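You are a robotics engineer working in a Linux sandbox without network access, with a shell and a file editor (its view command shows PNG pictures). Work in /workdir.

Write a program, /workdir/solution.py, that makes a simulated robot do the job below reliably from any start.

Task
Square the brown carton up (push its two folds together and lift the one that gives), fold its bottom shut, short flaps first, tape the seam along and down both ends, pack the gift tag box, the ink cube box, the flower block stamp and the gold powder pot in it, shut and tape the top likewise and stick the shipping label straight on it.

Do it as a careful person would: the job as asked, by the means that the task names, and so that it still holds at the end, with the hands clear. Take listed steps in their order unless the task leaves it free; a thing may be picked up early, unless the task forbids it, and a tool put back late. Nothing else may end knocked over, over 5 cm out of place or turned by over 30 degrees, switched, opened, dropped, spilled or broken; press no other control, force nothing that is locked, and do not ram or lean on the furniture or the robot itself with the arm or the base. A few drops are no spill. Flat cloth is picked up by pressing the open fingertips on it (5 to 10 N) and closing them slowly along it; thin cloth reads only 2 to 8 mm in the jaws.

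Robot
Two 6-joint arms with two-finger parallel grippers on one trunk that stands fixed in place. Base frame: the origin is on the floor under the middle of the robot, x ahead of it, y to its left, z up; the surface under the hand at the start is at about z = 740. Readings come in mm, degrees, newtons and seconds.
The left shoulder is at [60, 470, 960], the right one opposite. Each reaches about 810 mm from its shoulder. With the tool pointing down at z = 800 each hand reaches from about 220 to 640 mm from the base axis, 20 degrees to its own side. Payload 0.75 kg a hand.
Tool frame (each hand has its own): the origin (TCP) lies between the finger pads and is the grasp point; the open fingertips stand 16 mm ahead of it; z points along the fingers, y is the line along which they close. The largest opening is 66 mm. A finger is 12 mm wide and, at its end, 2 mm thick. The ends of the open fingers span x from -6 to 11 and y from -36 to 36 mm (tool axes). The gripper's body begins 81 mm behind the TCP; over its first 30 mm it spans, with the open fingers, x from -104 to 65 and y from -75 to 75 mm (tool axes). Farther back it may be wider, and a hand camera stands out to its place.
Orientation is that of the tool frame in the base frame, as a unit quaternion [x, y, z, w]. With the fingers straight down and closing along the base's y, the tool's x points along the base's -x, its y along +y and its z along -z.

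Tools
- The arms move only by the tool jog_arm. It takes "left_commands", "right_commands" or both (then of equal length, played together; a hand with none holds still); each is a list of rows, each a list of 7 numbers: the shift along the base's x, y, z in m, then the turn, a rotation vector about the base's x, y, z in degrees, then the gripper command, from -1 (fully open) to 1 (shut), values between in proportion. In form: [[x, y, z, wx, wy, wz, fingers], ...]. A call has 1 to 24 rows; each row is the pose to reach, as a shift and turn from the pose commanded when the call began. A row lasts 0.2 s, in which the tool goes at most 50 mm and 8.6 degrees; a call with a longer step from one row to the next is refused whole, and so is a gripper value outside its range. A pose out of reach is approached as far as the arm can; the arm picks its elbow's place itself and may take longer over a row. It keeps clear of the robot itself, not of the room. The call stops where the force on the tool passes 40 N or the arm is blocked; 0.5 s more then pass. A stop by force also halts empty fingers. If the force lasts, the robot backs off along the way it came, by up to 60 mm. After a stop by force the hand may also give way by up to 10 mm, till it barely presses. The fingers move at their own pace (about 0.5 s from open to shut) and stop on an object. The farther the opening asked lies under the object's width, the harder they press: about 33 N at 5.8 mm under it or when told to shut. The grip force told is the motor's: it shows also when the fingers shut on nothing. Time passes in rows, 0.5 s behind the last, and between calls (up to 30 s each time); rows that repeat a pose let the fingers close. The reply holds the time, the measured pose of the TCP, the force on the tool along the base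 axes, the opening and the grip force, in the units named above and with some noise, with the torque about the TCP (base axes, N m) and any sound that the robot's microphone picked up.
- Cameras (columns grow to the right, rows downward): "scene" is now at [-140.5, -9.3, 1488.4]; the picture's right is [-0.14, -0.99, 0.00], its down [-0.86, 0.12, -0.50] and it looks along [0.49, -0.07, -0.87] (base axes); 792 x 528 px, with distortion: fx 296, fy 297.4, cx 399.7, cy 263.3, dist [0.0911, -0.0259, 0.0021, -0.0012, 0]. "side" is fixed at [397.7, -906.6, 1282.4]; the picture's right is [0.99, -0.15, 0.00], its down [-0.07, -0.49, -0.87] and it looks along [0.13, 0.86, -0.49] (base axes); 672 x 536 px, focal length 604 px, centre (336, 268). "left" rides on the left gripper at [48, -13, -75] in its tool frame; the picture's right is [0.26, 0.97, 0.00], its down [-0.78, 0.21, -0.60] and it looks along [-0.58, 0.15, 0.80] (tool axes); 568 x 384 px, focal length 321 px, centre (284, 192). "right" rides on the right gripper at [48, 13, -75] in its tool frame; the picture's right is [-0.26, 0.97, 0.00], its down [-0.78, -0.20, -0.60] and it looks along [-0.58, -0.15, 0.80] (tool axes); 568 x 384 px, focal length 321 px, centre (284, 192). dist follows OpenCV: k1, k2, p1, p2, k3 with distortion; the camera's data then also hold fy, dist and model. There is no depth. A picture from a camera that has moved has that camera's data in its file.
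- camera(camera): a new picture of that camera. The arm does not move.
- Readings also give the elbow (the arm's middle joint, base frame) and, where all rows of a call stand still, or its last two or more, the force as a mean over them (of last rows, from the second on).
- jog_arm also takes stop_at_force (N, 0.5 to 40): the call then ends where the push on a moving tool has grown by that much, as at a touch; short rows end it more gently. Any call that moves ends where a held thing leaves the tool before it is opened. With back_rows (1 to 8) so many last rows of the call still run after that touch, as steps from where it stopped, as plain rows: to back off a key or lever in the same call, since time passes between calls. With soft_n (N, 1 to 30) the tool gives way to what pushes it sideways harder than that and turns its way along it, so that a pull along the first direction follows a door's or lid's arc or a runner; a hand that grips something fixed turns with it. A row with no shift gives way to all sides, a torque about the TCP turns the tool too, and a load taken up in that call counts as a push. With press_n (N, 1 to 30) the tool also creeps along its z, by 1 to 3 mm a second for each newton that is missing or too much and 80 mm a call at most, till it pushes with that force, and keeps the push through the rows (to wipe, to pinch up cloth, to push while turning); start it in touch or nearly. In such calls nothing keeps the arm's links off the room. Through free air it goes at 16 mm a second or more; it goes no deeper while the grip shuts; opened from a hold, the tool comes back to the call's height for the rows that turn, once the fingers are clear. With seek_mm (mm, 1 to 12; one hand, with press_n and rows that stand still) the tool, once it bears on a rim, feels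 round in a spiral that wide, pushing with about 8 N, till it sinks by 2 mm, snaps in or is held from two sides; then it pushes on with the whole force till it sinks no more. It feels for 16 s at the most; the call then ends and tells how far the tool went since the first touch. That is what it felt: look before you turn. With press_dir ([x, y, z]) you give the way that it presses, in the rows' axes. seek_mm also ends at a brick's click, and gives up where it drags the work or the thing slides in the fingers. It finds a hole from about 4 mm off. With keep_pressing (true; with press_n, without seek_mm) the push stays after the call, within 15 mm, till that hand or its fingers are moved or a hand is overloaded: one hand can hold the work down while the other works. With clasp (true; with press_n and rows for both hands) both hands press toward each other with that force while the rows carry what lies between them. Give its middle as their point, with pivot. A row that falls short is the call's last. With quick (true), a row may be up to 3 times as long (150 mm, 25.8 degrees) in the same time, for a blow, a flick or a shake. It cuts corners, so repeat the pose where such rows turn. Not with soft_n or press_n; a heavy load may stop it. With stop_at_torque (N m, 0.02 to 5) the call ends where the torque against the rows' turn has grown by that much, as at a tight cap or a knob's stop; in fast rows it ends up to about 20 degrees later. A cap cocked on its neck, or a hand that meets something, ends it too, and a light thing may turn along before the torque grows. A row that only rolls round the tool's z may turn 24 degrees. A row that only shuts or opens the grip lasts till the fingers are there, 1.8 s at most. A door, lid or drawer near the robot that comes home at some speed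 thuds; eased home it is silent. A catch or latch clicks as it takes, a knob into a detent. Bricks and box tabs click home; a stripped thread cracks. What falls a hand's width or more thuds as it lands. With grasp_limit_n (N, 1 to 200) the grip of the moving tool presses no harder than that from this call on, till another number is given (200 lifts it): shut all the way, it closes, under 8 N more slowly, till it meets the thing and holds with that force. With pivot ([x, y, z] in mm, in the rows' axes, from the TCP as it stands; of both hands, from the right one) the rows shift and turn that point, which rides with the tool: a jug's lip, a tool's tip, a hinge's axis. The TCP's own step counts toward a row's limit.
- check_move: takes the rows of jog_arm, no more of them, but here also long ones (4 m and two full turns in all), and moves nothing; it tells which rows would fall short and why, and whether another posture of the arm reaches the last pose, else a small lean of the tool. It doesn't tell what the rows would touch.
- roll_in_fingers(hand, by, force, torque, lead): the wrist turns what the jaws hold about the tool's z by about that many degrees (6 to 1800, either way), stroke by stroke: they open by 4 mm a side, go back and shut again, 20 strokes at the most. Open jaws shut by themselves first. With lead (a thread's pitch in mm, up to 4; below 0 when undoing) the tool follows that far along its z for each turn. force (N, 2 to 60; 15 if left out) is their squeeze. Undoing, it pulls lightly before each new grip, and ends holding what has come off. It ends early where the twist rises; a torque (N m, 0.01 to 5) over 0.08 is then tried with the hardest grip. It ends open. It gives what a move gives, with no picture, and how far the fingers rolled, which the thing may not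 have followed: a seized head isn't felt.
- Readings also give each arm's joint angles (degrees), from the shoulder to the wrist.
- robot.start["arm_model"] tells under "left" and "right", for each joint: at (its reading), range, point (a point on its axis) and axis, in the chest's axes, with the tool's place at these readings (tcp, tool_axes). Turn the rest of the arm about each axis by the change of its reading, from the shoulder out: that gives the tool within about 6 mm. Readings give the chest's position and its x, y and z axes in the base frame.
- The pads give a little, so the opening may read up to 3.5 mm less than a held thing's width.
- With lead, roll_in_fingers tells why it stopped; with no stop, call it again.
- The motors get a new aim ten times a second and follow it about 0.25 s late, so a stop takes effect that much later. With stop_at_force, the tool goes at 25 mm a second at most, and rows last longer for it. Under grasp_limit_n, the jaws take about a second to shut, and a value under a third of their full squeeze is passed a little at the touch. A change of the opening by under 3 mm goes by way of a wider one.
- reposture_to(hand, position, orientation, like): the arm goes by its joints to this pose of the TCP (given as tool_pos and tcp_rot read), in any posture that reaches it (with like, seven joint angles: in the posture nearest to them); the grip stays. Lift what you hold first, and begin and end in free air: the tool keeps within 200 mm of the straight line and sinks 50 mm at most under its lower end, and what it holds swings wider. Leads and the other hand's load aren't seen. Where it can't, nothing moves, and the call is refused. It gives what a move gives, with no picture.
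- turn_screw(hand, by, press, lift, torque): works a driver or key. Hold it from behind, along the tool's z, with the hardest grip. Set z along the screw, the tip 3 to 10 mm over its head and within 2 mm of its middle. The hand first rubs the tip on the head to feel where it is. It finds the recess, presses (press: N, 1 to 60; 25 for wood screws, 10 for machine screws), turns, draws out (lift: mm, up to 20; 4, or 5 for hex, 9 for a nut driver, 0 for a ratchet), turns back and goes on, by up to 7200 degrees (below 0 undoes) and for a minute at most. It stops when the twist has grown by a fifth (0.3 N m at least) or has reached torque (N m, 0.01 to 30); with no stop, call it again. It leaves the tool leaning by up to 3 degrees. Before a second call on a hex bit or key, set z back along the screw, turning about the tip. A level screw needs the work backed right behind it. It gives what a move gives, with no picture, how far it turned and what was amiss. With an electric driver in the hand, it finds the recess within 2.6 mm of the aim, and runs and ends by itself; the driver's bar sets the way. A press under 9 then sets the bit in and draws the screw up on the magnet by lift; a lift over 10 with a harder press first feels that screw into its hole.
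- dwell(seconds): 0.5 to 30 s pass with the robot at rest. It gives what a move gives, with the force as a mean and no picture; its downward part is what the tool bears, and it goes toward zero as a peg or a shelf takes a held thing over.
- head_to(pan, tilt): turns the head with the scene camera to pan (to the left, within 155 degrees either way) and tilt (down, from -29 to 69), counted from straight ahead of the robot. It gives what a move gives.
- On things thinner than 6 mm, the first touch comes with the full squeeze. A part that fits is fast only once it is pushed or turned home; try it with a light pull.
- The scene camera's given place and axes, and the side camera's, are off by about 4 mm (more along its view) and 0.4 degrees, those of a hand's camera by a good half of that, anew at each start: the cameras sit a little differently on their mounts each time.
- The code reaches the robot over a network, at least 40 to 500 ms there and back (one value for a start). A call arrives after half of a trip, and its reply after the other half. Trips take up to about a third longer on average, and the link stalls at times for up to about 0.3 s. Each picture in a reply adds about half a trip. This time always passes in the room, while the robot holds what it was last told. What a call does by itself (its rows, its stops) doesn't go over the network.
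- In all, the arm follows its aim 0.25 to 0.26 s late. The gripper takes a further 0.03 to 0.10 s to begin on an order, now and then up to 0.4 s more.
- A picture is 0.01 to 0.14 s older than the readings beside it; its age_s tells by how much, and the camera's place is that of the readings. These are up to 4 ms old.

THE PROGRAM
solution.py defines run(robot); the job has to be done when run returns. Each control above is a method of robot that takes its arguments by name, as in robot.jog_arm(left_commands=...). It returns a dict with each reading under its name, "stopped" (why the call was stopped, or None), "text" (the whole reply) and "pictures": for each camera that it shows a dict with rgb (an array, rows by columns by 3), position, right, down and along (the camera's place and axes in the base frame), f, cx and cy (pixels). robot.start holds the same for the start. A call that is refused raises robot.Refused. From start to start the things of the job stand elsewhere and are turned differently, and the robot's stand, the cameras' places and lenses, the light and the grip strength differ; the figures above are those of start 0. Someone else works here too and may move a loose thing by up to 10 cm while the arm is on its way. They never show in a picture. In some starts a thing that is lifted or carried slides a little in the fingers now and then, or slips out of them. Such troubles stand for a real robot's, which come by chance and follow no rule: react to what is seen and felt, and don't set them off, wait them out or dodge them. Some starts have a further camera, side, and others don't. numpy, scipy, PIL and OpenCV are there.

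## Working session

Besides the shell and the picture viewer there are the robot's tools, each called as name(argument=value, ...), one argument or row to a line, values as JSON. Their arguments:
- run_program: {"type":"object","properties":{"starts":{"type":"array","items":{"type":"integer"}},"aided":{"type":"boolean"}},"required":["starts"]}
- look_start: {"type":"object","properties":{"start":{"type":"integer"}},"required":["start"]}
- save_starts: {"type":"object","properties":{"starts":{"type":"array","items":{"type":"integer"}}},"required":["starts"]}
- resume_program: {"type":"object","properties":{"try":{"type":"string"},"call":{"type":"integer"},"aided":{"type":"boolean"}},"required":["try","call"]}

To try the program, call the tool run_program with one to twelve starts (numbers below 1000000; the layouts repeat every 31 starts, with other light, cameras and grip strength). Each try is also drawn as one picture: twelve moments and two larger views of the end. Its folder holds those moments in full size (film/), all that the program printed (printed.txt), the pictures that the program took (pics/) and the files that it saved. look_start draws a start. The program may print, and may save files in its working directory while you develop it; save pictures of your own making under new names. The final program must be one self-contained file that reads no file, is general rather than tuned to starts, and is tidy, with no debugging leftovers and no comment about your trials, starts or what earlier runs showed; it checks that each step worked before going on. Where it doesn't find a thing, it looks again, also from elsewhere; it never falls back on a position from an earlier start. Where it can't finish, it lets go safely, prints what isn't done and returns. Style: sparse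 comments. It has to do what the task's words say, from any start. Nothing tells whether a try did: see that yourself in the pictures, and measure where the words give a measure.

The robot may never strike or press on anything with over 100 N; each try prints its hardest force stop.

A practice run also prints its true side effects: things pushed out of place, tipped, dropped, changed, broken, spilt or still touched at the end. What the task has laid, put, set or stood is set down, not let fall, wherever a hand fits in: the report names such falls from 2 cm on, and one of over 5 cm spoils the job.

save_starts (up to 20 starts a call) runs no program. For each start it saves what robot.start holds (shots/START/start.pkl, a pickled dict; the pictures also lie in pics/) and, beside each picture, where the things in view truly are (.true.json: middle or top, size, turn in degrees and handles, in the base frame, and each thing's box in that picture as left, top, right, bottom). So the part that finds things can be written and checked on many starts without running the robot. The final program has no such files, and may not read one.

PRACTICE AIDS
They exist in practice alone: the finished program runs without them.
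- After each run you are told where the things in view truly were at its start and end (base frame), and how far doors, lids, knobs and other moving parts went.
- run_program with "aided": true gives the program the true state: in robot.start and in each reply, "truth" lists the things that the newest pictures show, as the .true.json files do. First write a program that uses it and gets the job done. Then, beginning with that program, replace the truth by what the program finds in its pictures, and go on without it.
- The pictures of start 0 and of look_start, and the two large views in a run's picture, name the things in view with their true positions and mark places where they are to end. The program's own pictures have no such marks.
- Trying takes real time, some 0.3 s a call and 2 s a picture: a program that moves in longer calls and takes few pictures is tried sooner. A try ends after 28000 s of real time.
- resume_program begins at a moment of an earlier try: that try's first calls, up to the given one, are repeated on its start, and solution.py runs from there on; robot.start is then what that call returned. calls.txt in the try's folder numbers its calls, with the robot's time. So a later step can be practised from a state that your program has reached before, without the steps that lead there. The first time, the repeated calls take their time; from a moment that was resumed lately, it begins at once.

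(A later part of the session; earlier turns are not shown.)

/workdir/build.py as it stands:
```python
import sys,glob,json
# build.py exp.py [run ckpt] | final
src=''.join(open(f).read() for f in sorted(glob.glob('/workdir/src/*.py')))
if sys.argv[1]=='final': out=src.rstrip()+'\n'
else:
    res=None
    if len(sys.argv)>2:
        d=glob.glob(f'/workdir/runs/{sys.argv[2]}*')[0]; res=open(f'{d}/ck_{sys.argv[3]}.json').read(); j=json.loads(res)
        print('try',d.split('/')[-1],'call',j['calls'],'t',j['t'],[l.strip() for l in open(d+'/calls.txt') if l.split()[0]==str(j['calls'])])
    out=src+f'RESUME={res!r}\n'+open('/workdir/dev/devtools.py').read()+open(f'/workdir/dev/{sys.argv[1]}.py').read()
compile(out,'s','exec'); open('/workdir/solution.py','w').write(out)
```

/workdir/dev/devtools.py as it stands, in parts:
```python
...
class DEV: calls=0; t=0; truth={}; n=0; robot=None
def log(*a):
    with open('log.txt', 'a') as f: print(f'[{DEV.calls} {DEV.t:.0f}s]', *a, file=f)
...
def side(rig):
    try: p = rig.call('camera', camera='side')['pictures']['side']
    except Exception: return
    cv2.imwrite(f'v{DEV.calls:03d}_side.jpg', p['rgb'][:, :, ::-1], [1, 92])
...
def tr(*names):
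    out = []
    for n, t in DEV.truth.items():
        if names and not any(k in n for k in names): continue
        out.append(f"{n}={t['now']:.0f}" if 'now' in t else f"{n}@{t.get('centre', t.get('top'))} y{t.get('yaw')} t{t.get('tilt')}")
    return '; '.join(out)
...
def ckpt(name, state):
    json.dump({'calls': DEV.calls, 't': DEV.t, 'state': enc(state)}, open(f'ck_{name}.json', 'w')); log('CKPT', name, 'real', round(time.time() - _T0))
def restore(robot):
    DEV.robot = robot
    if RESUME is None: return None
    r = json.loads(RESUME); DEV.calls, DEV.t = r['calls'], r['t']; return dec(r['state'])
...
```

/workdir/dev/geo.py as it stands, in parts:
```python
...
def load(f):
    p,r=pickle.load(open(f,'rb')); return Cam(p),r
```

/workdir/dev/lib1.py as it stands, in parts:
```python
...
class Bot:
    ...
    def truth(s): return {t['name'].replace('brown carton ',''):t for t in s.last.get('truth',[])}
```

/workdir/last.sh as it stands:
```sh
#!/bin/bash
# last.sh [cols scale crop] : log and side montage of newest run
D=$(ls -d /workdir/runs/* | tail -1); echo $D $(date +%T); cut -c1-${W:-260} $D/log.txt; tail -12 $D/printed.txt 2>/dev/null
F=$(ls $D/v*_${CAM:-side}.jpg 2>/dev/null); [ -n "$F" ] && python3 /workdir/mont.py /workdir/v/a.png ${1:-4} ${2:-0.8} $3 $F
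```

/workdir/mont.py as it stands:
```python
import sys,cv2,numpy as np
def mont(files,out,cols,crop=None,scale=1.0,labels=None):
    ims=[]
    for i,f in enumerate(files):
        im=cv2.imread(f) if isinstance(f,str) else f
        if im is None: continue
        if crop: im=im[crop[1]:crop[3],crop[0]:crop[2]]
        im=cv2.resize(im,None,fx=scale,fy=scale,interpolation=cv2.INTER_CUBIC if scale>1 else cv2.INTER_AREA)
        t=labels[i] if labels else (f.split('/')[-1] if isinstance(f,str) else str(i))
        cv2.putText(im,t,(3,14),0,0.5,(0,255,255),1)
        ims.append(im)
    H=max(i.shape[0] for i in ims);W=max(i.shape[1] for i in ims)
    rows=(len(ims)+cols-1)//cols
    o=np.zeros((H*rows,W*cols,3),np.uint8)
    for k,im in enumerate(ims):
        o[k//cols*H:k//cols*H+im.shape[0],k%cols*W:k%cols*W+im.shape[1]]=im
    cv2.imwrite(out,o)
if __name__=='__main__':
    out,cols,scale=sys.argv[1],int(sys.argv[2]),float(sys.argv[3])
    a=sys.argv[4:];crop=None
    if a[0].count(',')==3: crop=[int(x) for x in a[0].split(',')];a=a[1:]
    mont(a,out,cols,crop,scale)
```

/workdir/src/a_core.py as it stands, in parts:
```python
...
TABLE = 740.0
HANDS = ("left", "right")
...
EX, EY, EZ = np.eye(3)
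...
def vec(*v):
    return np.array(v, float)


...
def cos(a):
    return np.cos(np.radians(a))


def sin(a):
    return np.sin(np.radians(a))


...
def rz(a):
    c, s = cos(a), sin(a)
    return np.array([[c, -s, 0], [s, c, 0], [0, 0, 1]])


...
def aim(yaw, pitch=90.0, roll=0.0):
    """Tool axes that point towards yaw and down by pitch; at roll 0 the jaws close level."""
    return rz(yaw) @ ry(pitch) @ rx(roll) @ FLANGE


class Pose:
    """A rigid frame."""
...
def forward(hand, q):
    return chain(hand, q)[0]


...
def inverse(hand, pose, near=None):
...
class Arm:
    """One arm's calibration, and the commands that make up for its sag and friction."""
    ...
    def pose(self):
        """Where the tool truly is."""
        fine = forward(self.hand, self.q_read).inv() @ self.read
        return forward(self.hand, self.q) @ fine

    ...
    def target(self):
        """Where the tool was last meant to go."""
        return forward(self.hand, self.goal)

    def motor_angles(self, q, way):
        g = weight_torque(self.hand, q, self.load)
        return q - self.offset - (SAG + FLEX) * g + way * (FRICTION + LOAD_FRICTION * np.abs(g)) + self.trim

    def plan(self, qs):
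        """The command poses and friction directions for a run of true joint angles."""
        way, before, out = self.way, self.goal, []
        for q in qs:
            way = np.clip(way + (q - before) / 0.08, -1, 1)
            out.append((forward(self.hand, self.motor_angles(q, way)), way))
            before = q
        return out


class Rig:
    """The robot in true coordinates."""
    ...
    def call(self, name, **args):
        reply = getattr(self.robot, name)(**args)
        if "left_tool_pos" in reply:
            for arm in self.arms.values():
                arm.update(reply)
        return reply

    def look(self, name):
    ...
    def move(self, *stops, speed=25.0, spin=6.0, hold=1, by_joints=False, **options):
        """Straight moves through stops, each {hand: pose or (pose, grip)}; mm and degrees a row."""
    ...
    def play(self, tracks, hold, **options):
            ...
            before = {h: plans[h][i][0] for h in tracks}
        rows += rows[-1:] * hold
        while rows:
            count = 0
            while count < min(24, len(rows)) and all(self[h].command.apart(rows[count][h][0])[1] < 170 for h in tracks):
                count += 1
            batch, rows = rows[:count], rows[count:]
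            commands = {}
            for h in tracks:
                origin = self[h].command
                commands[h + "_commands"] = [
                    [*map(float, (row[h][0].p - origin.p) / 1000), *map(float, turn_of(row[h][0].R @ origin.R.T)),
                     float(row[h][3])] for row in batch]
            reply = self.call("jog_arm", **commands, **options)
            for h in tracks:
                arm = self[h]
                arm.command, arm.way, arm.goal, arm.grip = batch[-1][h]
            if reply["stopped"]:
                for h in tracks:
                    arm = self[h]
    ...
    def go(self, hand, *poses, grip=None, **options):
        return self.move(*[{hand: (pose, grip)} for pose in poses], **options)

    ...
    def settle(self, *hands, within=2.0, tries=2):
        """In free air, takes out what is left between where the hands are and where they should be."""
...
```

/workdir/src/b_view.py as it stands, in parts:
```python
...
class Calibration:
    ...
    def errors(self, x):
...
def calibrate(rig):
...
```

View /workdir/start0/pics/000_side.png

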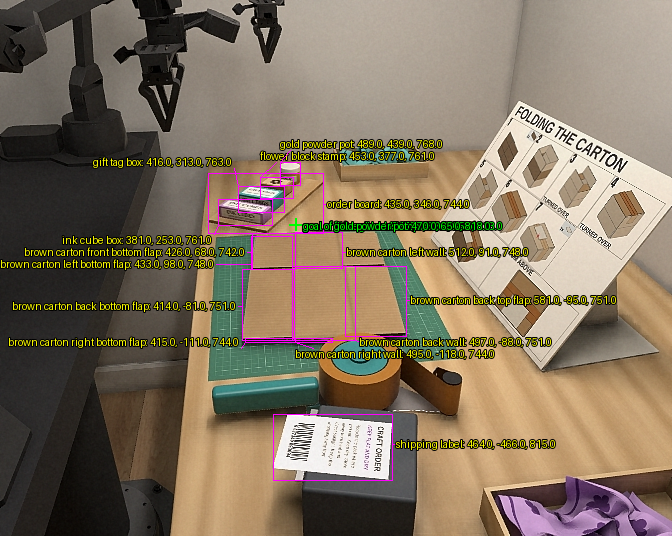

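View /workdir/start0/pics/000_scene.png

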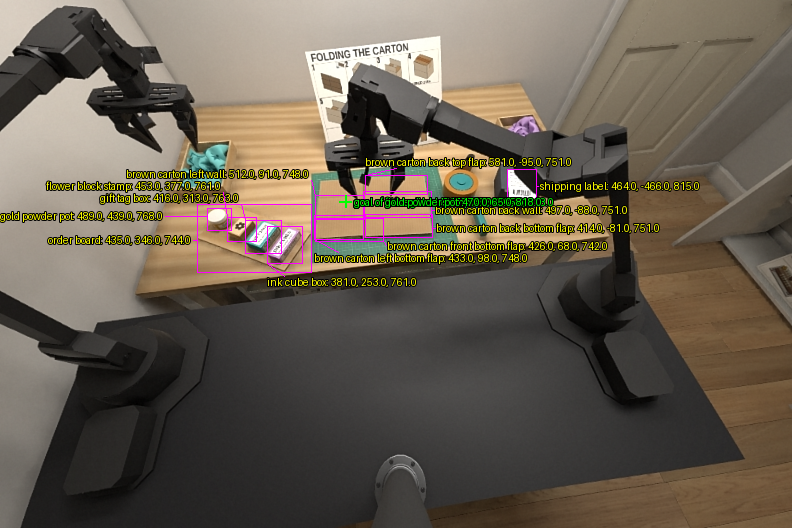

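```bash
cd /workdir; ls v | head -50; python3 - <<'E'
import json,glob
for s in (0,1,2):
    f=glob.glob(f'shots/{s}/**/*side*.true.json',recursive=True)
    print(f)
    d=json.load(open(f[0]))
    for t in (d if isinstance(d,list) else d.get('things',d)):
        if s==0: print({k:v for k,v in t.items() if k!='box'})
E
```

```text
a.png
b.png
['shots/0/pics/000_side.true.json']
{'name': 'brown carton', 'centre': [510.0, 61.0, 742.0], 'size': [210.0, 91.0, 4.0], 'yaw': -95.0, 'tilt': 0, 'foot_top_z': [740.0, 743.0]}
{'name': 'gift tag box', 'centre': [416.0, 313.0, 763.0], 'size': [84.0, 52.0, 30.0], 'yaw': -30.0, 'tilt': 0, 'foot_top_z': [748.0, 778.0]}
{'name': 'brown carton inside', 'top': [470.0, 65.0, 818.0], 'size': [198.0, 138.0], 'yaw': -95.0}
{'name': 'ink cube box', 'centre': [381.0, 253.0, 761.0], 'size': [104.0, 38.0, 26.0], 'yaw': -30.0, 'tilt': 0, 'foot_top_z': [748.0, 774.0]}
{'name': 'flower block stamp', 'centre': [453.0, 377.0, 761.0], 'size': [62.0, 42.0, 27.0], 'yaw': -30.0, 'tilt': 0, 'foot_top_z': [748.0, 775.0]}
{'name': 'gold powder pot', 'centre': [489.0, 439.0, 768.0], 'size': [48.0, 48.0, 41.0], 'yaw': -30.0, 'tilt': 0, 'foot_top_z': [748.0, 789.0]}
{'name': 'shipping label', 'centre': [464.0, -466.0, 815.0], 'size': [76.0, 114.0, 0.0], 'yaw': -106.0, 'tilt': 0, 'foot_top_z': [814.0, 816.0]}
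{'name': 'order board', 'centre': [435.0, 346.0, 744.0], 'size': [140.0, 290.0, 8.0], 'yaw': -30.0, 'tilt': 0, 'foot_top_z': [740.0, 748.0]}
{'name': 'brown carton back bottom flap', 'centre': [414.0, -81.0, 751.0], 'handles': [[381.0, -113.0, 751.0]], 'moves': 'turns', 'axis': [-0.08, -1.0, 0.0], 'pivot': [452.0, -84.0, 751.0], 'now': 0.0, 'shut_open': [90.0, 0.0]}
{'name': 'brown carton right bottom flap', 'centre': [415.0, -111.0, 744.0], 'handles': [[388.0, -85.0, 744.0]], 'moves': 'turns', 'axis': [0.08, 1.0, -0.03], 'pivot': [453.0, -115.0, 744.0], 'now': -0.0, 'shut_open': [90.0, 0.0]}
{'name': 'brown carton front bottom flap', 'centre': [426.0, 68.0, 742.0], 'handles': [[399.0, 105.0, 742.0]], 'moves': 'turns', 'axis': [0.08, 1.0, 0.0], 'pivot': [464.0, 65.0, 742.0], 'now': 0.0, 'shut_open': [90.0, 0.0]}
{'name': 'brown carton left bottom flap', 'centre': [433.0, 98.0, 748.0], 'handles': [[401.0, 77.0, 749.0]], 'moves': 'turns', 'axis': [-0.08, -1.0, 0.03], 'pivot': [471.0, 95.0, 748.0], 'now': 0.0, 'shut_open': [90.0, 0.0]}
{'name': 'brown carton back wall', 'centre': [497.0, -88.0, 751.0], 'moves': 'turns', 'axis': [-1.0, 0.08, 0.0], 'pivot': [489.0, -193.0, 749.0], 'now': 178.0, 'shut_open': [90.0, 0.0]}
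{'name': 'brown carton right wall', 'centre': [495.0, -118.0, 744.0], 'moves': 'turns', 'axis': [-1.0, 0.08, 0.0], 'pivot': [501.0, -43.0, 743.0], 'now': 2.0, 'shut_open': [90.0, 0.0]}
{'name': 'brown carton left wall', 'centre': [512.0, 91.0, 748.0], 'moves': 'turns', 'axis': [-1.0, 0.08, 0.0], 'pivot': [506.0, 17.0, 749.0], 'now': 2.0, 'shut_open': [90.0, 0.0]}
{'name': 'brown carton back top flap', 'centre': [581.0, -95.0, 751.0], 'handles': [[611.0, -97.0, 751.0]], 'moves': 'turns', 'axis': [0.08, 1.0, 0.0], 'pivot': [543.0, -92.0, 751.0], 'now': 0.0, 'shut_open': [90.0, 0.0]}
['shots/1/pics/000_side.true.json']
['shots/2/pics/000_side.true.json']
```

```bash
cd /workdir; ls runs/021_start22 runs/006_start22 | head -60; cat dev/e3.py | head -40; cat dev/e11.py
```

```text
runs/006_start22:
calls.txt
ck_cal.json
film
film.png
log.txt
pics
printed.txt
solution.py
v003_scene.jpg
v003_scene.pkl
v005_left.jpg
v005_left.pkl
v007_left.jpg
v007_left.pkl
v009_left.jpg
v009_left.pkl
v011_left.jpg
v011_left.pkl
v013_left.jpg
v013_left.pkl
v015_left.jpg
v015_left.pkl
v018_right.jpg
v018_right.pkl
v020_right.jpg
v020_right.pkl
v022_right.jpg
v022_right.pkl
v024_right.jpg
v024_right.pkl
v026_right.jpg
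v026_right.pkl
v028_right.jpg
v028_right.pkl
v030_right.jpg
v030_right.pkl
v032_scene.jpg
v032_scene.pkl

runs/021_start22:
calls.txt
film
film.png
log.txt
pics
printed.txt
solution.py
v073_side.jpg
v075_side.jpg
v077_side.jpg
v079_side.jpg
def run(robot):
    restore(robot); rig=Rig(robot)
    fit=calibrate(rig)
    log(rig.mat.p,rig.mat.yaw,np.round(fit.x,2).tolist()); log(np.linalg.norm(fit.errors(fit.x),axis=1),[s['name'][0] for s in fit.shots])
    rig.look('scene'); log(tr())
    ckpt('cal',{'rig':rig})
    for h in HANDS:
        s=SIDE[h]
        for p,R in [((450,-s*250,900),aim(s*30,80)),((450,-s*250,850),aim(s*30,80)),((450,-s*100,850),aim(s*45,60)),((350,-s*100,850),aim(s*45,60)),((350,-s*100,870),aim(s*45,60)),((500,0,870),aim(s*45,45)),((500,0,860),aim(s*45,45)),((510,0,860),aim(s*45,45))]:
            rig.go(h,Pose(p,R)); log(st(rig,h)); n=DEV.calls; rig.settle(h)
            if DEV.calls>n: log('   settled',st(rig,h))
        rig.go(h,rest_pose(h),speed=45)
def shot(rig,*k):
    side(rig); log(tr(*k) if k else tr('left wall','brown'),DEV.truth.get('back wall',{}).get('centre'),'|',st(rig,'left')[24:],'|',st(rig,'right')[24:])
def run(robot):
    S=restore(robot); rig=S['rig']
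    X=442; yl=244; hy=yl-216; W=40
    def arc(a,push,pitch,up=0):
        R=aim(90,pitch,90); c=vec(X,hy-150*cos(a)+push+W/sin(pitch),748+150*sin(a)+up)
        return Pose(c-R@vec(2.5,W/2,16),R)
    L=tip((X,yl,745),aim(-90,48))
    rig.swing('left',L+vec(0,15,90)); rig.go('left',L+vec(0,12,0),L,speed=15)
    rig.swing('right',arc(21,-12,50,2).ahead(-120))
    rig.go('right',arc(21,-12,50,2),speed=15,grip=opening(W)); shot(rig)
    for a,p in ((21,6),(26,10),(35,10),(50,8),(70,6),(90,5)):
        rig.go('right',arc(a,p,50 if a<60 else 45),speed=10); shot(rig)
    ckpt('sq',S)
    rig.call('dwell',seconds=20); shot(rig)
    for a in (80,70,55,40,25):
        rig.go('right',arc(a,-6,45,6),speed=12); shot(rig)
    ckpt('back',S)
```

```bash
cd /workdir; cat dev/e4.py dev/e5.py dev/e6.py; cut -c1-220 runs/008_start22/log.txt runs/009_start22/log.txt runs/018_start22/log.txt
```

```text
def run(robot):
    S=restore(robot); rig=S['rig']; out=[]
    rig.move({h:Pose((450,-SIDE[h]*200,900),aim(SIDE[h]*35,65)) for h in HANDS},speed=45)
    q0={h:rig[h].motor_angles(rig[h].goal,0) for h in HANDS}
    seq=list(np.arange(0,3,.3))+list(np.arange(3,-3,-.3))+[-3,-3,-3]+list(np.arange(-3,1,.3))+[1,1,0,1,-1,1,-2,2,-2]
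    for d in seq:
        a={}
        for h in HANDS:
            c=forward(h,q0[h]+d*vec(.5,1,-1,.6,.6,.6)); o=rig[h].command; a[h+'_commands']=[[*map(float,(c.p-o.p)/1000),*map(float,turn_of(c.R@o.R.T)),-1.0]]*(1 if h else 0); rig[h].command=c
            if np.linalg.norm(c.p-o.p)>45: a[h+'_commands'].insert(0,[x/2 for x in a[h+'_commands'][0][:6]]+[-1.0])
            else: a[h+'_commands']*=2
        r=rig.call('jog_arm',**a); out.append((d,r['t'],{h:(inverse(h,rig[h].read,rig[h].q_read)-q0[h],rig[h].q_read-q0[h],rig[h].force) for h in HANDS}))
    pickle.dump(out,open('h.pkl','wb'))
def tip(p,R): return Pose(vec(*p)-R@vec(2.5,0,16),R)
def shot(rig,*k):
    side(rig); log(tr(*k) if k else tr('wall','brown')); log('    ',st(rig,'left')); log('    ',st(rig,'right'))
def run(robot):
    S=restore(robot); rig=S['rig']
    X=437; yl=230; yr=-134
    RL=aim(-90,75); RR=aim(90,75)
    rig.move({'left':tip((X,yl+16,800),RL),'right':tip((X,yr-16,800),RR)},speed=45); rig.settle(*HANDS)
    rig.move({'left':tip((X,yl+16,743),RL),'right':tip((X,yr-16,743),RR)},speed=15); shot(rig)
    rig.move({'left':tip((X,yl+4,743),RL),'right':tip((X,yr+6,743),RR)},speed=5); shot(rig)
    ckpt('push',S)
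    hy=yl-210
    def arc(a,push,pitch): return tip((X,hy-(150)*cos(a)-12+push,743+150*sin(a)-4),aim(90,pitch))
    rig.go('right',arc(6,18,75),arc(14,18,72),speed=6); shot(rig)
    rig.move({'right':arc(25,14,65),'left':tip((X,yl+4,743),aim(-90,60))},{'right':arc(45,10,55),'left':tip((X,yl+4,743),aim(-90,45))},speed=12); shot(rig)
    ckpt('half',S)
    rig.go('right',arc(60,8,45),arc(75,8,40),speed=12); shot(rig)
    rig.go('right',tip((X,-120,900),aim(90,45))); shot(rig)
    rig.call('dwell',seconds=10); shot(rig)
def tip(p,R): return Pose(vec(*p)-R@vec(2.5,0,16),R)
def shot(rig,*k):
    side(rig); log(tr(*k) if k else tr('left wall','brown'),'|',st(rig,'left')[20:],'|',st(rig,'right')[20:])
def run(robot):
    S=restore(robot); rig=S['rig']
    X=437; yl=234; hy=yl-212
    def arc(a,push,pitch):
        R=aim(90,pitch); c=vec(X,hy-152*cos(a)+push,745+150*sin(a))
        return Pose(c-R@vec(-8,0,6),R)
    rig.go('right',arc(14,16,75),speed=6); shot(rig)
    rig.go('right',arc(16,30,75),speed=5); shot(rig)
    rig.go('right',arc(20,42,72),speed=5); shot(rig)
    rig.move({'right':arc(50,4,60),'left':tip((X,yl,743),aim(-90,55))},speed=12); shot(rig)
    rig.move({'right':arc(70,0,50),'left':tip((X,yl,743),aim(-90,42))},speed=12); shot(rig)
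    rig.go('right',arc(88,0,45),speed=12); shot(rig)
    ckpt('sq',S)
    rig.go('right',arc(70,0,50),arc(50,-5,55),arc(35,-30,55),speed=12); shot(rig)
    rig.move({h:rig[h].target+vec(0,-SIDE[h]*50,80) for h in HANDS},{h:rest_pose(h) for h in HANDS},speed=45); shot(rig,'wall','flap'); rig.look('scene'); log(tr())
    ckpt('free',S)
[35 55s] brown carton@[440.0, 125.0, 742.0] y-90.0 t0; right wall=2; left wall=2; back wall=178
[35 55s]      l p[434.6 247.9 758.7] err[-2.4  0.2 -0.4] [ 0.2  0.  -0.2] F[ 0.8 -0.7  3.8] w66.0
[35 55s]      r p[ 437.  -150.3  762.2] err[-0.   1.4  3.1] [ 0.2 -0.7  0.5] F[-5.1 -3.3  5. ] w66.0
[37 57s] brown carton@[440.0, 129.0, 742.0] y-89.0 t0; left wall=2; right wall=2; back wall=178
[37 57s]      l p[438.4 238.3 758.3] err[ 1.4  2.6 -0.8] [ 0.2 -0.1  0.3] F[-7.6  7.1  4.2] w66.0
[37 57s]      r p[ 439.5 -134.2  758.7] err[ 2.5 -4.5 -0.4] [-0.4 -0.1  0.1] F[ -9.1 -11.2   3.4] w66.0
[37 57s] CKPT push real 13
[39 59s] brown carton@[441.0, 131.0, 750.0] y-89.0 t5; left wall=2; right wall=2; back wall=178
[39 59s]      l p[439.6 240.2 758.6] err[ 2.6  4.5 -0.5] [ 0.3 -0.1  0.3] F[-5.5  8.8  5.8] w66.0
[39 59s]      r p[ 440.9 -131.   787.3] err[ 3.9 -8.9 -4. ] [-0.9  0.1  0. ] F[ 8.6  0.7 -5.3] w66.0
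[41 62s] brown carton@[445.0, 145.0, 775.0] y-89.0 t16; left wall=2; right wall=2; back wall=178
[41 62s]      l p[443.1 255.9 758.4] err[ 6.1 12.4  2.4] [ 0.4 -0.6  1.1] F[ 0.4 13.7 11.6] w66.0
[41 62s]      r p[ 446.2 -111.5  856.5] err[  9.2 -16.3  -3.1] [-1.6 -0.7  0.3] F[  4.8 -10.   -0.1] w66.0
[41 62s] CKPT half real 23
[43 64s] brown carton@[441.0, 137.0, 780.0] y-89.0 t21; right wall=34; left wall=34; back wall=146
[43 64s]      l p[438.7 247.4 758.4] err[1.7 3.8 2.3] [-0.2 -0.2  0.4] F[0.3 3.8 8.2] w66.0
[43 64s]      r p[438.4 -33.7 896.2] err[ 1.4 -0.2  0.2] [-0.1 -0.5  0.1] F[-4.8 -4.8  1.5] w66.0
[45 66s] brown carton@[441.0, 125.0, 742.0] y-90.0 t0; left wall=11; right wall=11; back wall=169
[45 66s]      l p[438.7 247.3 758.4] err[1.7 3.7 2.3] [-0.3 -0.1  0.4] F[-1.3  3.6  8.8] w66.0
[45 66s]      r p[ 437.  -131.3  911.7] err[ 0.  -1.7 -1.3] [ 0.  -0.2  0.1] F[10.   6.2 -2.7] w66.0
[47 77s] brown carton@[441.0, 125.0, 742.0] y-90.0 t0; left wall=11; right wall=11; back wall=169
[47 77s]      l p[438.8 247.4 758.4] err[1.8 3.9 2.3] [-0.4 -0.1  0.4] F[0.8 2.5 8.7] w66.0
[47 77s]      r p[ 435.8 -132.4  912.9] err[-1.2 -2.9 -0.2] [ 0.1 -0.   0.2] F[ 4.4  3.2 -3.1] w66.0
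[39 59s] brown carton@[442.0, 132.0, 748.0] y-89.0 t3; left wall=2 | 6] err[ 2.9  5.1 -0.5] [ 0.3 -0.1  0.5] F[-5.4  9.5  5.5] w66.0 | 79.5] err[  5.2 -11.4  -5.5] [-0.9  0.3  0.1] F[ -1.3 -10.   -5.3] w66.0
[41 61s] brown carton@[445.0, 137.0, 749.0] y-89.0 t4; left wall=2 | 4] err[ 5.2  9.8 -0.7] [ 0.5 -0.1  0.8] F[-5.7 12.7  8. ] w66.0 | 83.1] err[ 10.3 -21.3  -6.9] [-2.1 -0.   0.4] F[-10.5 -25.    2. ] w66.0
[43 62s] brown carton@[447.0, 139.0, 742.0] y-89.0 t0; left wall=13 | 9] err[ 6.3 12.3 -1.2] [0.8 0.  1.2] F[-5.5 16.3 13.6] w66.0 | 88.1] err[ 14.2 -32.  -11.5] [-3.3 -0.2  0.8] F[  0.6 -24.2  -1. ] w66.0
[45 65s] brown carton@[442.0, 131.0, 744.0] y-89.0 t1; left wall=50 | 1] err[2.4 4.  1.6] [ 0.1 -0.4  0.5] F[1.9 4.  7.4] w66.0 | 6] err[ 4.8 -4.9  2.5] [-0.1 -0.6 -0.1] F[ 9.6  3.2 -0.7] w66.0
[47 67s] brown carton@[442.0, 132.0, 746.0] y-89.0 t1; left wall=70 |  ] err[2.6 3.8 2.4] [-0.  -0.3  0.5] F[0.  4.2 8.9] w66.0 | 5] err[ 2.8 -3.1  0.1] [-0.1 -0.3  0.1] F[-7.6 -9.1  2.5] w66.0
[49 69s] brown carton@[441.0, 140.0, 792.0] y-89.0 t25; left wall=40 |  ] err[2.7 3.9 2.4] [-0.2 -0.3  0.5] F[0.1 3.5 8.5] w66.0 |  ] err[ 1.  -1.5 -0.5] [-0.2 -0.  -0.2] F[-7.6 -8.9  2. ] w66.0
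[49 69s] CKPT sq real 35
[51 73s] brown carton@[442.0, 131.0, 742.0] y-89.0 t0; left wall=21 |  ] err[2.5 3.8 2.4] [-0.3 -0.2  0.5] F[0.1 3.6 9. ] w66.0 | 30.6] err[-0.1 -0.3 -0.7] [ 0.1 -0.   0.1] F[ 9.9  5.7 -4.6] w66.0
[53 78s]  | 60.8] err[2.2 1.2 0.8] [0.2 0.  0.2] F[-5.7 -0.6 -4. ] w66.0 | 59.6] err[ 1.  -0.4 -0.4] [-0.1  0.1  0. ] F[-6.8  1.  -6. ] w66.0
[54 78s] brown carton@[442.0, 131.0, 742.0] y-89.0 t0; gift tag box@[387.0, 454.0, 763.0] y160.0 t0; inside@[403.0, 130.0, 818.0] y-89.0 tNone; ink cube box@[411.0, 519.0, 761.0] y160.0 t0; flower block stamp@[362.0, 384
[54 78s] CKPT free real 49
[59 87s] brown carton@[446.0, 143.0, 742.0] y-88.0 t0; left wall=13 [450.0, -3.0, 779.0] | rr[3.6 3.8 0.3] [-0.1 -0.1  0.8] F[-2.3  6.   4.7] w66.0 | ] err[ 4.4 -7.9 -3.1] [-0.6 -0.3 -0.4] F[ -8.7 -13.3   5.2] w40.8
[61 89s] brown carton@[451.0, 149.0, 742.0] y-88.0 t0; left wall=11 [457.0, 2.0, 774.0] | rr[7.  9.9 0.1] [-0.1 -0.   1.9] F[-1.6 13.2  6.6] w66.0 | rr[ 12.5 -19.6  -5.4] [-1.1 -0.2 -1.3] F[ -9.  -24.2   6.5] w41.6
[63 90s] brown carton@[453.0, 151.0, 742.0] y-87.0 t0; left wall=16 [459.0, 8.0, 788.0] | rr[ 8.4 12.4  0.1] [0.  0.  2.2] F[-3.  15.9  8.6] w66.0 | rr[ 16.2 -23.7  -4.5] [-1.3 -0.3 -1.6] F[ -2.6 -22.4  -0.6] w42.0
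[65 92s] brown carton@[455.0, 153.0, 742.0] y-87.0 t0; left wall=30 [462.0, 23.0, 821.0] | rr[ 9.9 14.8 -0.1] [ 0.2 -0.   2.6] F[-3.3 18.2  9.8] w65.8 | rr[ 19.7 -21.5   7.9] [-0.6 -1.1 -1.6] F[ -0.1 -21.7   5.3] w41.4
[67 94s] brown carton@[456.0, 152.0, 742.0] y-87.0 t0; left wall=53 [461.0, 62.0, 865.0] | rr[10.3 15.2 -0. ] [0.1 0.  2.9] F[-4.2 18.2 11.3] w65.6 | rr[ 19.  -10.1  24.7] [ 1.2 -2.1 -1.5] F[  1.3 -11.5   7.4] w40.0
[69 96s] brown carton@[456.0, 150.0, 742.0] y-87.0 t0; left wall=78 [457.0, 120.0, 893.0] | rr[10.3 15.2 -0.1] [ 0.2 -0.2  2.7] F[-3.  16.2 10.8] w65.6 | rr[15.5 -3.6 29.2] [ 2.5 -1.7 -1.7] F[ 1.6 -7.  15.1] w39.0
[71 99s] brown carton@[458.0, 143.0, 742.0] y-87.0 t0; left wall=96 [457.0, 158.0, 895.0] | rr[10.1  9.7  2.1] [-0.6 -0.1  2.7] F[-1.5 13.2  8.3] w66.0 | rr[ 16.4 -14.9  -0.6] [-1.2 -0.8 -0.9] F[ -4.8 -19.4   3.6] w43.6
[71 99s] CKPT sq real 36
[73 120s] brown carton@[458.0, 143.0, 742.0] y-87.0 t0; left wall=96 [457.0, 160.0, 894.0] | rr[10.6 10.   2.5] [-0.5 -0.2  2.5] F[-0.6 13.   7.9] w66.0 | rr[ 16.5 -13.8  -1.9] [-0.9 -0.7 -0.9] F[  0.1 -13.2   5.2] w43.6
[74 121s]   text: stopped in row 4 (right hand): the held thing left the tool; the commanded pose is now the measured one
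[75 121s] brown carton@[450.0, 137.0, 746.0] y-89.0 t2; left wall=93 [450.0, 152.0, 899.0] | rr[7.6 4.3 2.9] [-0.6 -0.3  1.5] F[0.5 0.9 0.1] w66.0 | rr[-0.2 -0.2 -0. ] [-0.1  0.  -0.1] F[-11.  -11.8   0.9] w39.6
[77 123s] brown carton@[448.0, 139.0, 745.0] y-90.0 t2; left wall=77 [448.0, 110.0, 896.0] | rr[7.8 4.8 2.8] [-0.6 -0.3  1.7] F[ 0.1 -0.6  0.3] w66.0 | rr[1.1 4.  7.6] [ 0.8 -1.1  0.4] F[11.   9.7 -2.6] w39.6
[79 125s] brown carton@[447.0, 140.0, 742.0] y-90.0 t0; left wall=62 [447.0, 69.0, 878.0] | rr[7.7 4.8 2.8] [-0.6 -0.3  1.7] F[1.1 0.3 0.3] w66.0 | rr[-0.1  4.1  6.5] [ 1.  -0.8  0.5] F[10.9  8.4 -3.8] w39.6
[81 127s] brown carton@[447.0, 140.0, 742.0] y-90.0 t0; left wall=46 [447.0, 36.0, 854.0] | rr[7.6 4.8 2.7] [-0.6 -0.3  1.7] F[ 0.9 -0.4 -0.2] w66.0 | rr[-0.9  5.2  8.7] [ 1.  -0.9  0.5] F[2.8 2.8 1.5] w39.6
[83 129s] brown carton@[447.0, 141.0, 742.0] y-90.0 t0; left wall=32 [448.0, 14.0, 825.0] | rr[7.6 4.8 2.7] [-0.6 -0.2  1.9] F[ 0.5 -0.5 -1.3] w66.0 | rr[-0.2  6.   9.8] [ 1.1 -1.1  0.7] F[2.6 2.1 3.7] w39.6
[83 129s] CKPT back real 88
```

```bash
cd /workdir; python3 - <<'E'
s=open('src/a_core.py').read()
s=s.replace('''                for h in tracks:
                    arm = self[h]
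                    arm.command, arm.goal, arm.way = arm.read, arm.q, np.zeros(6)
                return reply["stopped"]''','''                for arm in self.arms.values():
                    arm.halted()
                return reply["stopped"]''')
s=s.replace('''    def plan(self, qs):''','''    def halted(self):
        """After a stop the robot commands the pose that keeps the arm where it is."""
        self.goal, self.way, self.trim = self.q, np.zeros(6), np.zeros(6)
        self.command = forward(self.hand, self.motor_angles(self.q, self.way))

    def plan(self, qs):''')
open('src/a_core.py','w').write(s)
E
cat >> dev/devtools.py <<'E'
def tipf(p,R,f=0): return Pose(vec(*p)-R@vec(2.5,34*f,16),R)
def er(rig,h):
    a=rig[h]; return f"{h[0]}e{a.pose.p-a.target.p} F{np.round(a.force).astype(int)}"
def angs():
    T=DEV.truth; g=lambda n: f"{T[n]['now']:.0f}" if n in T else '?'
    c=T.get('brown carton')
    return f"th{g('left wall')} B[{' '.join(g(k+' bottom flap') for k in ('left','right','front','back'))}] T[{' '.join(g(k+' top flap') for k in ('left','right','front','back'))}] "+(f"{[int(v) for v in c['centre']]} y{c['yaw']:.0f} t{c['tilt']}" if c else '')
def shot(rig,tag=''):
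    side(rig); log(tag,angs(),'|',er(rig,'left'),er(rig,'right'))
E
cat > dev/f1.py <<'E'
def run(robot):
    restore(robot); rig=Rig(robot)
    fit=calibrate(rig)
    log(rig.mat.p,rig.mat.yaw,np.round(fit.x,2).tolist()); log(np.linalg.norm(fit.errors(fit.x),axis=1))
    rig.look('scene'); side(rig); c=DEV.truth['brown carton']; F=Pose((*c['centre'][:2],TABLE),rz(c['yaw'])); log(tr())
    S={'rig':rig,'F':F}; ckpt('cal',S)
    stop=lambda dx,z,pitch: F@tipf((-108+dx,0,z),aim(0,pitch))
    def cr(a,push,pitch,low=0):
        return F@tipf((105+153*cos(a)-push,0,3+150*sin(a)-low),aim(180,pitch,90),-1)
    rig.move({'left':stop(-14,60,75),'right':cr(0,-14,75)+EZ*60},speed=45,by_joints=True); rig.settle(*HANDS)
    rig.move({'left':stop(-14,3,75),'right':cr(0,-14,75)},speed=15); shot(rig)
    rig.move({'left':stop(3,3,75),'right':cr(0,6,75)},speed=5); shot(rig)
    ckpt('push',S)
    for a,p,d in ((6,14,6),(10,22,10),(14,26,12),(20,22,12),(30,12,8)):
        rig.move({'left':stop(d,3,70),'right':cr(a,p,75)},speed=6); shot(rig,a)
    rig.move({'left':stop(3,3,50),'right':cr(50,6,70,4)},speed=12); shot(rig)
    rig.move({'left':stop(3,3,40),'right':cr(70,2,65,15)},speed=12); shot(rig)
    rig.move({'left':stop(3,3,35),'right':cr(90,0,60,36)},speed=12); shot(rig)
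    ckpt('sq',S)
E
python3 build.py f1
```

```text
(no output)
```

run_program(
  starts=[1],
  aided=true,
)

```text
start 1: the program ran to its end; ended at 79 s after 55 calls; force stops 0; side effects: wc carton is still touched; wc carton left is still touched; wc carton right is still touched; wc carton back is still touched; wc powder is still touched; picture: runs/022_start1/film.png
truly, at the start (base frame, mm): brown carton middle [486.0, 75.0, 742.0], turned -84.0 degrees; gift tag box middle [414.0, 386.0, 763.0], turned 177.0 degrees; brown carton inside top [446.0, 71.0, 818.0], turned -84.0 degrees; ink cube box middle [417.0, 456.0, 761.0], turned 177.0 degrees; flower block stamp middle [410.0, 312.0, 761.0], turned 177.0 degrees; gold powder pot middle [407.0, 240.0, 768.0], turned 177.0 degrees; shipping label middle [450.0, -440.0, 815.0], turned -112.0 degrees; brown carton back bottom flap middle [417.0, -82.0, 751.0], turned to 0.0 degrees (shut 90.0, open 0.0); brown carton right bottom flap middle [424.0, -112.0, 744.0], turned to -0.0 degrees (shut 90.0, open 0.0); brown carton front bottom flap middle [402.0, 67.0, 742.0], turned to 0.0 degrees (shut 90.0, open 0.0); brown carton left bottom flap middle [403.0, 97.0, 748.0], turned to 0.0 degrees (shut 90.0, open 0.0); brown carton back wall middle [500.0, -74.0, 751.0], turned to 178.0 degrees (shut 90.0, open 0.0); brown carton right wall middle [503.0, -104.0, 744.0], turned to 2.0 degrees (shut 90.0, open 0.0); brown carton left wall middle [483.0, 105.0, 748.0], turned to 2.0 degrees (shut 90.0, open 0.0); brown carton back top flap middle [584.0, -66.0, 751.0], turned to 0.0 degrees (shut 90.0, open 0.0); order board middle [412.0, 348.0, 744.0], turned 177.0 degrees
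truly, at the end (base frame, mm): brown carton middle [506.0, 79.0, 805.0], turned -78.0 degrees; gift tag box middle [414.0, 387.0, 763.0], turned 177.0 degrees; brown carton inside top [475.0, 100.0, 882.0], turned -78.0 degrees; ink cube box middle [417.0, 456.0, 761.0], turned 177.0 degrees; flower block stamp middle [410.0, 313.0, 761.0], turned 177.0 degrees; gold powder pot middle [406.0, 250.0, 769.0], turned -179.0 degrees; shipping label middle [450.0, -440.0, 815.0], turned -112.0 degrees; brown carton right wall middle [544.0, -65.0, 896.0], turned to 29.9 degrees (shut 90.0, open 0.0); brown carton back wall middle [540.0, -13.0, 921.0], turned to 150.1 degrees (shut 90.0, open 0.0); brown carton right bottom flap middle [466.0, -77.0, 909.0], turned to -0.0 degrees (shut 90.0, open 0.0); brown carton left wall middle [502.0, 131.0, 829.0], turned to 29.9 degrees (shut 90.0, open 0.0); brown carton back bottom flap middle [458.0, -26.0, 934.0], turned to 0.0 degrees (shut 90.0, open 0.0); brown carton right top flap middle [622.0, -53.0, 883.0], turned to -0.0 degrees (shut 90.0, open 0.0); brown carton back top flap middle [622.0, 0.0, 907.0], turned to 0.0 degrees (shut 90.0, open 0.0); brown carton left bottom flap middle [424.0, 119.0, 842.0], turned to 0.0 degrees (shut 90.0, open 0.0); brown carton left top flap middle [580.0, 144.0, 816.0], turned to 0.0 degrees (shut 90.0, open 0.0)
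truly, parts that move: brown carton back bottom flap turns from 90 (shut) to 0 (open) degrees: 0 at the start, 0 to 0 on the way, 0 at the end; brown carton right bottom flap turns from 90 (shut) to 0 (open) degrees: -0 at the start, -0 to -0 on the way, -0 at the end; brown carton front bottom flap turns from 90 (shut) to 0 (open) degrees: 0 at the start, 0 to 0 on the way, 0 at the end; brown carton left bottom flap turns from 90 (shut) to 0 (open) degrees: 0 at the start, 0 to 0 on the way, 0 at the end; brown carton back wall turns from 90 (shut) to 0 (open) degrees: 178 at the start, 149.7 to 178 on the way, 150.1 at the end; brown carton right wall turns from 90 (shut) to 0 (open) degrees: 2 at the start, 2 to 30.3 on the way, 29.9 at the end; brown carton left wall turns from 90 (shut) to 0 (open) degrees: 2 at the start, 2 to 30.3 on the way, 29.9 at the end; brown carton back top flap turns from 90 (shut) to 0 (open) degrees: 0 at the start, 0 to 0 on the way, 0 at the end
```

```bash
cd /workdir; ./last.sh 4 0.7
```

```text
/workdir/runs/022_start1 17:53:29
[31 52s] [504.2 -34.1 740. ] 0.08289842189441524 [8.22, -6.14, 0.08, -1.15, -0.3, 0.25, 2.94, -1.18, -0.56, -0.21, 0.19, 0.31, 0.28, -0.13, -0.07, -0.71, -0.17, -0.06, 1.88, -0.82, -0.14, -0.14, 0.15, -1.4, 0.1, 0.23, 0.16, 2.63, -2.25, 4.53, 0.22, 0.16, -0.39
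[31 52s] [ 0.9  3.9  2.3  3.9  5.1  3.6  4.1  2.   1.5  4.1  2.6  4.1 50.7  2.3]
[33 52s] brown carton@[486.0, 75.0, 742.0] y-84.0 t0; gift tag box@[414.0, 386.0, 763.0] y177.0 t0; inside@[446.0, 71.0, 818.0] y-84.0 tNone; ink cube box@[417.0, 456.0, 761.0] y177.0 t0; flower block stamp@[410.0, 312.0, 761.0] y177.0 t0; gold powder pot@[407
[33 52s] CKPT cal real 83
[37 60s]  th2 B[0 -0 ? 0] T[? -0 ? 0] [486, 75, 742] y-84 t0 | le[-3.3 -2.1 -0.3] F[ 2 -1  4] re[-1.8  0.9 -1.6] F[1 2 4]
[39 62s]  th2 B[0 -0 ? 0] T[0 -0 ? 0] [486, 74, 742] y-84 t0 | le[ 0.   2.5 -0.4] F[-8  8  4] re[ 4.1 -3.6 -1.3] F[-11  -8   3]
[39 62s] CKPT push real 98
[41 64s] 6 th2 B[0 -0 ? 0] T[0 -0 ? 0] [486, 75, 745] y-84 t2 | le[-1.5  5.6 -0.5] F[ 6  0 -3] re[  6.4 -11.2  -7. ] F[ 2 -6 -6]
[43 66s] 10 th2 B[0 -0 ? 0] T[0 -0 ? 0] [489, 75, 748] y-83 t3 | le[ 0.6  9.1 -0.4] F[-12  15   6] re[ 12.8 -19.8  -6.6] F[ -1 -12  -6]
[45 68s] 14 th2 B[0 -0 ? 0] T[0 -0 ? 0] [490, 75, 751] y-83 t5 | le[ 1.5 11.2 -0.5] F[-11  15   7] re[ 15.8 -24.8  -8. ] F[  6 -12  -4]
[47 70s] 20 th2 B[0 -0 ? 0] T[0 -0 ? 0] [491, 76, 756] y-83 t7 | le[ 2.1 11.4 -0.5] F[-10  15   7] re[ 15.7 -23.7  -7.5] F[  2 -13  -4]
[49 72s] 30 th2 B[0 -0 ? 0] T[0 -0 ? 0] [491, 79, 764] y-84 t12 | le[ 3.   9.6 -0.6] F[ 8  3 -4] re[ 13.9 -18.5  -3.3] F[  2 -11  -3]
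[51 74s]  th2 B[0 -0 ? 0] T[0 -0 ? 0] [495, 76, 802] y-82 t26 | le[ 6.4 -4.3 14.8] F[ 3  0 19] re[ 7.9 -4.2  5. ] F[ 1 -5 -2]
[53 76s]  th2 B[0 -0 ? 0] T[0 -0 ? 0] [500, 83, 818] y-79 t30 | le[ 8.3 -2.5 24.1] F[-3  6 28] re[ 16.7 -16.5   6.3] F[-10 -19   5]
[54 79s]   text: stops so far: 1
[54 79s]   text: stopped in row 6 (left hand): the arm was blocked (hand on something outside); the commanded pose is now the measured one
[55 79s]  th30 B[0 -0 ? 0] T[0 -0 ? 0] [506, 79, 805] y-78 t22 | le[ 0.   0.6 -0.2] F[-1  1  3] re[ 0.2 -0.4 -0. ] F[ 1 -2  0]
[55 79s] CKPT sq real 139
```

View /workdir/v/a.png

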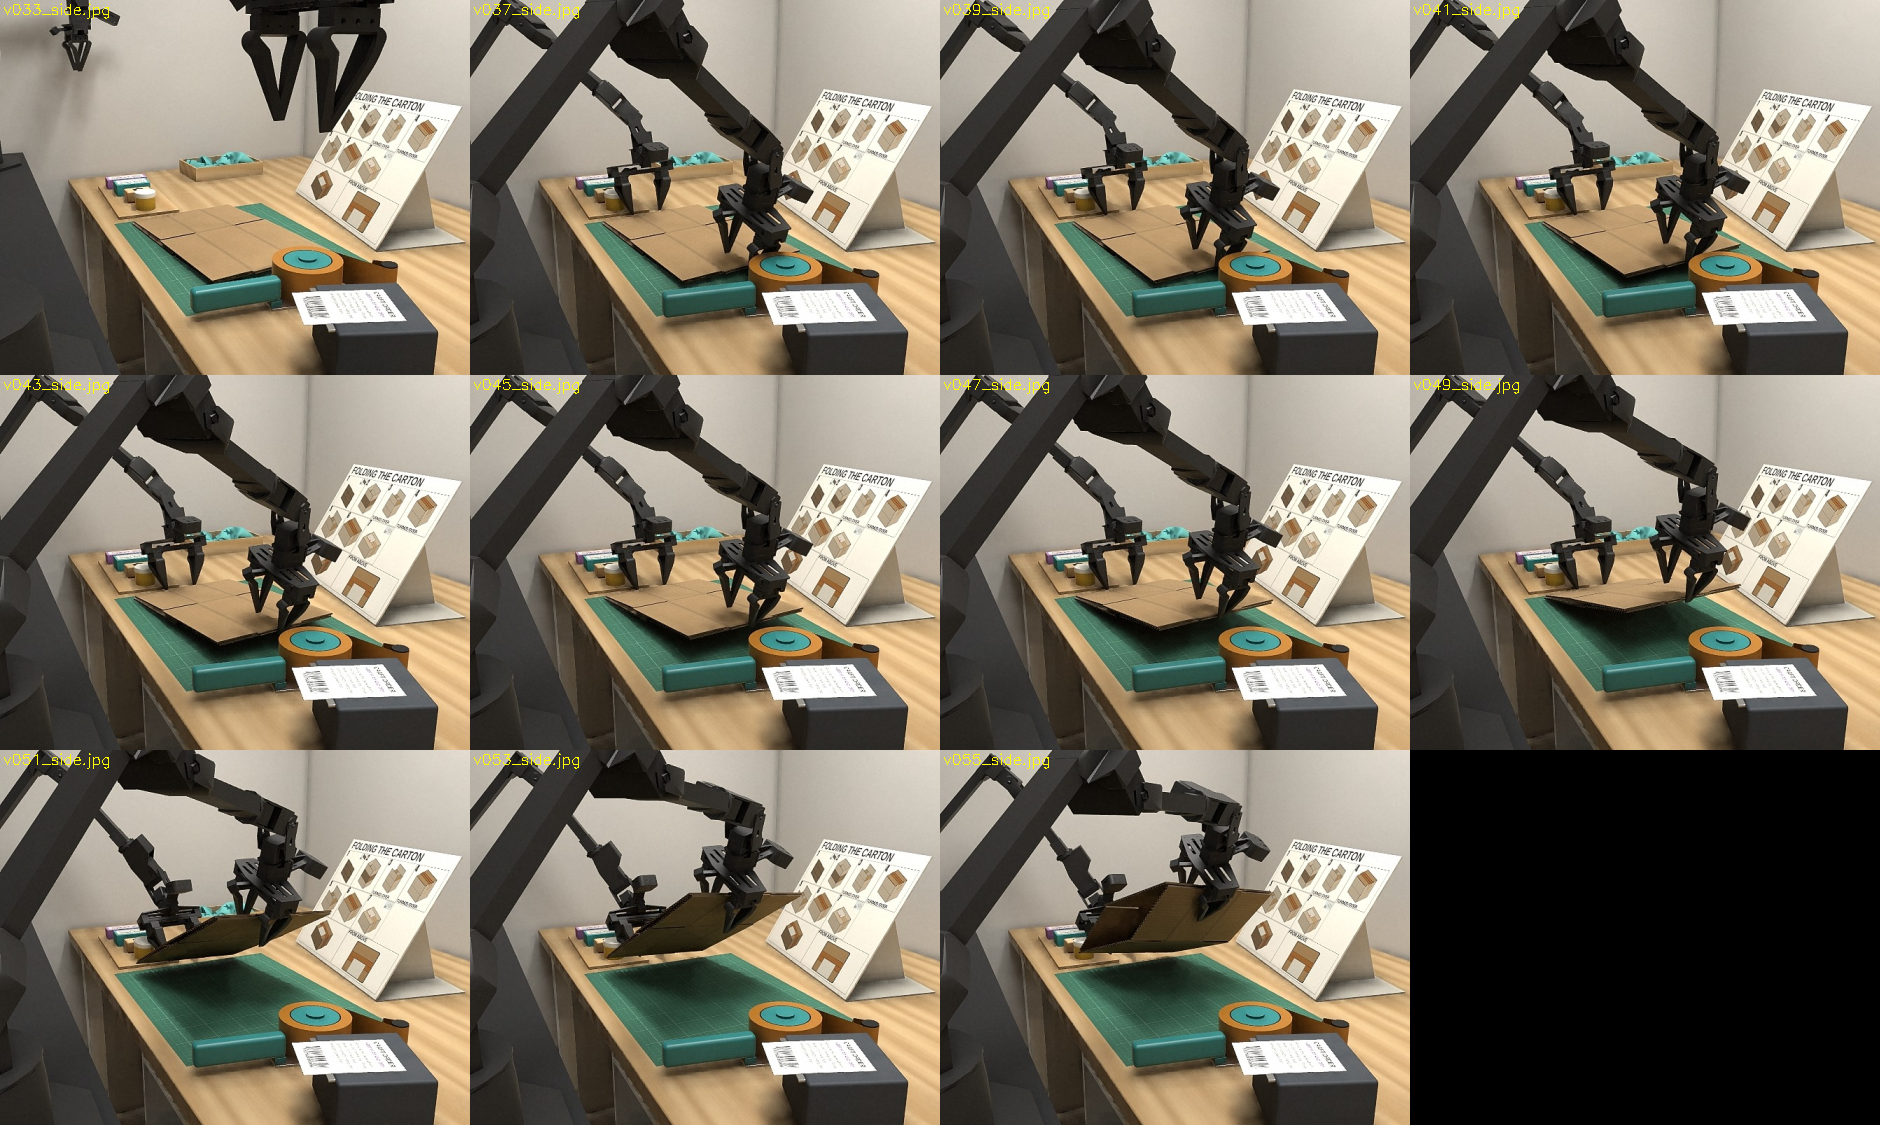

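```bash
cd /workdir; cat >> dev/devtools.py <<'E'
REC=[]
_upd=Arm.update
def _dupd(self,r):
    _upd(self,r); self.torque=np.array(r[self.hand+'_ft_torque'],float)
Arm.update=_dupd
def rec(rig):
    for h in HANDS:
        a=rig[h]; qc=inverse(h,a.command,a.q_read); qr=inverse(h,a.read,a.q_read)
        if qc is not None and qr is not None: REC.append((h,qc,qr,a.force,a.torque))
    pickle.dump(REC,open('rec.pkl','wb'))
E
cat > dev/f2.py <<'E'
def run(robot):
    S=restore(robot); rig=S['rig']; F=S['F']
    k=0.7
    def both(a,push,d,lp,rp,low=0):
        s=k*150*(1-cos(a))
        return {'left':F@tipf((-108+d+s,0,4),aim(0,lp)),'right':F@tipf((105+s+153*cos(a)-push,0,3+150*sin(a)-low),aim(180,rp,90),-1)}
    for a,p,d in ((8,20,14),(10,30,22),(12,38,30),(14,42,36),(25,16,12)):
        rig.move(both(a,p,d,75,75),speed=6); shot(rig,a); rec(rig)
        if DEV.truth['left wall']['now']>8: break
    ckpt('open',S)
    for a,p,d,lp,rp,low in ((35,8,6,70,72,0),(55,5,4,55,68,8),(72,2,3,45,63,22),(90,0,3,40,60,38)):
        rig.move(both(a,p,d,lp,rp,low),speed=12); shot(rig,a); rec(rig)
    ckpt('sq',S)
    rig.go('left',rig['left'].target+F.R@vec(-40,0,30),rig['left'].target+F.R@vec(-70,-40,100)); shot(rig)
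    ckpt('held',S)
E
python3 build.py f2 022 push
```

```text
try 022_start1 call 39 t 62.0 ['39 62.3 s camera']
```

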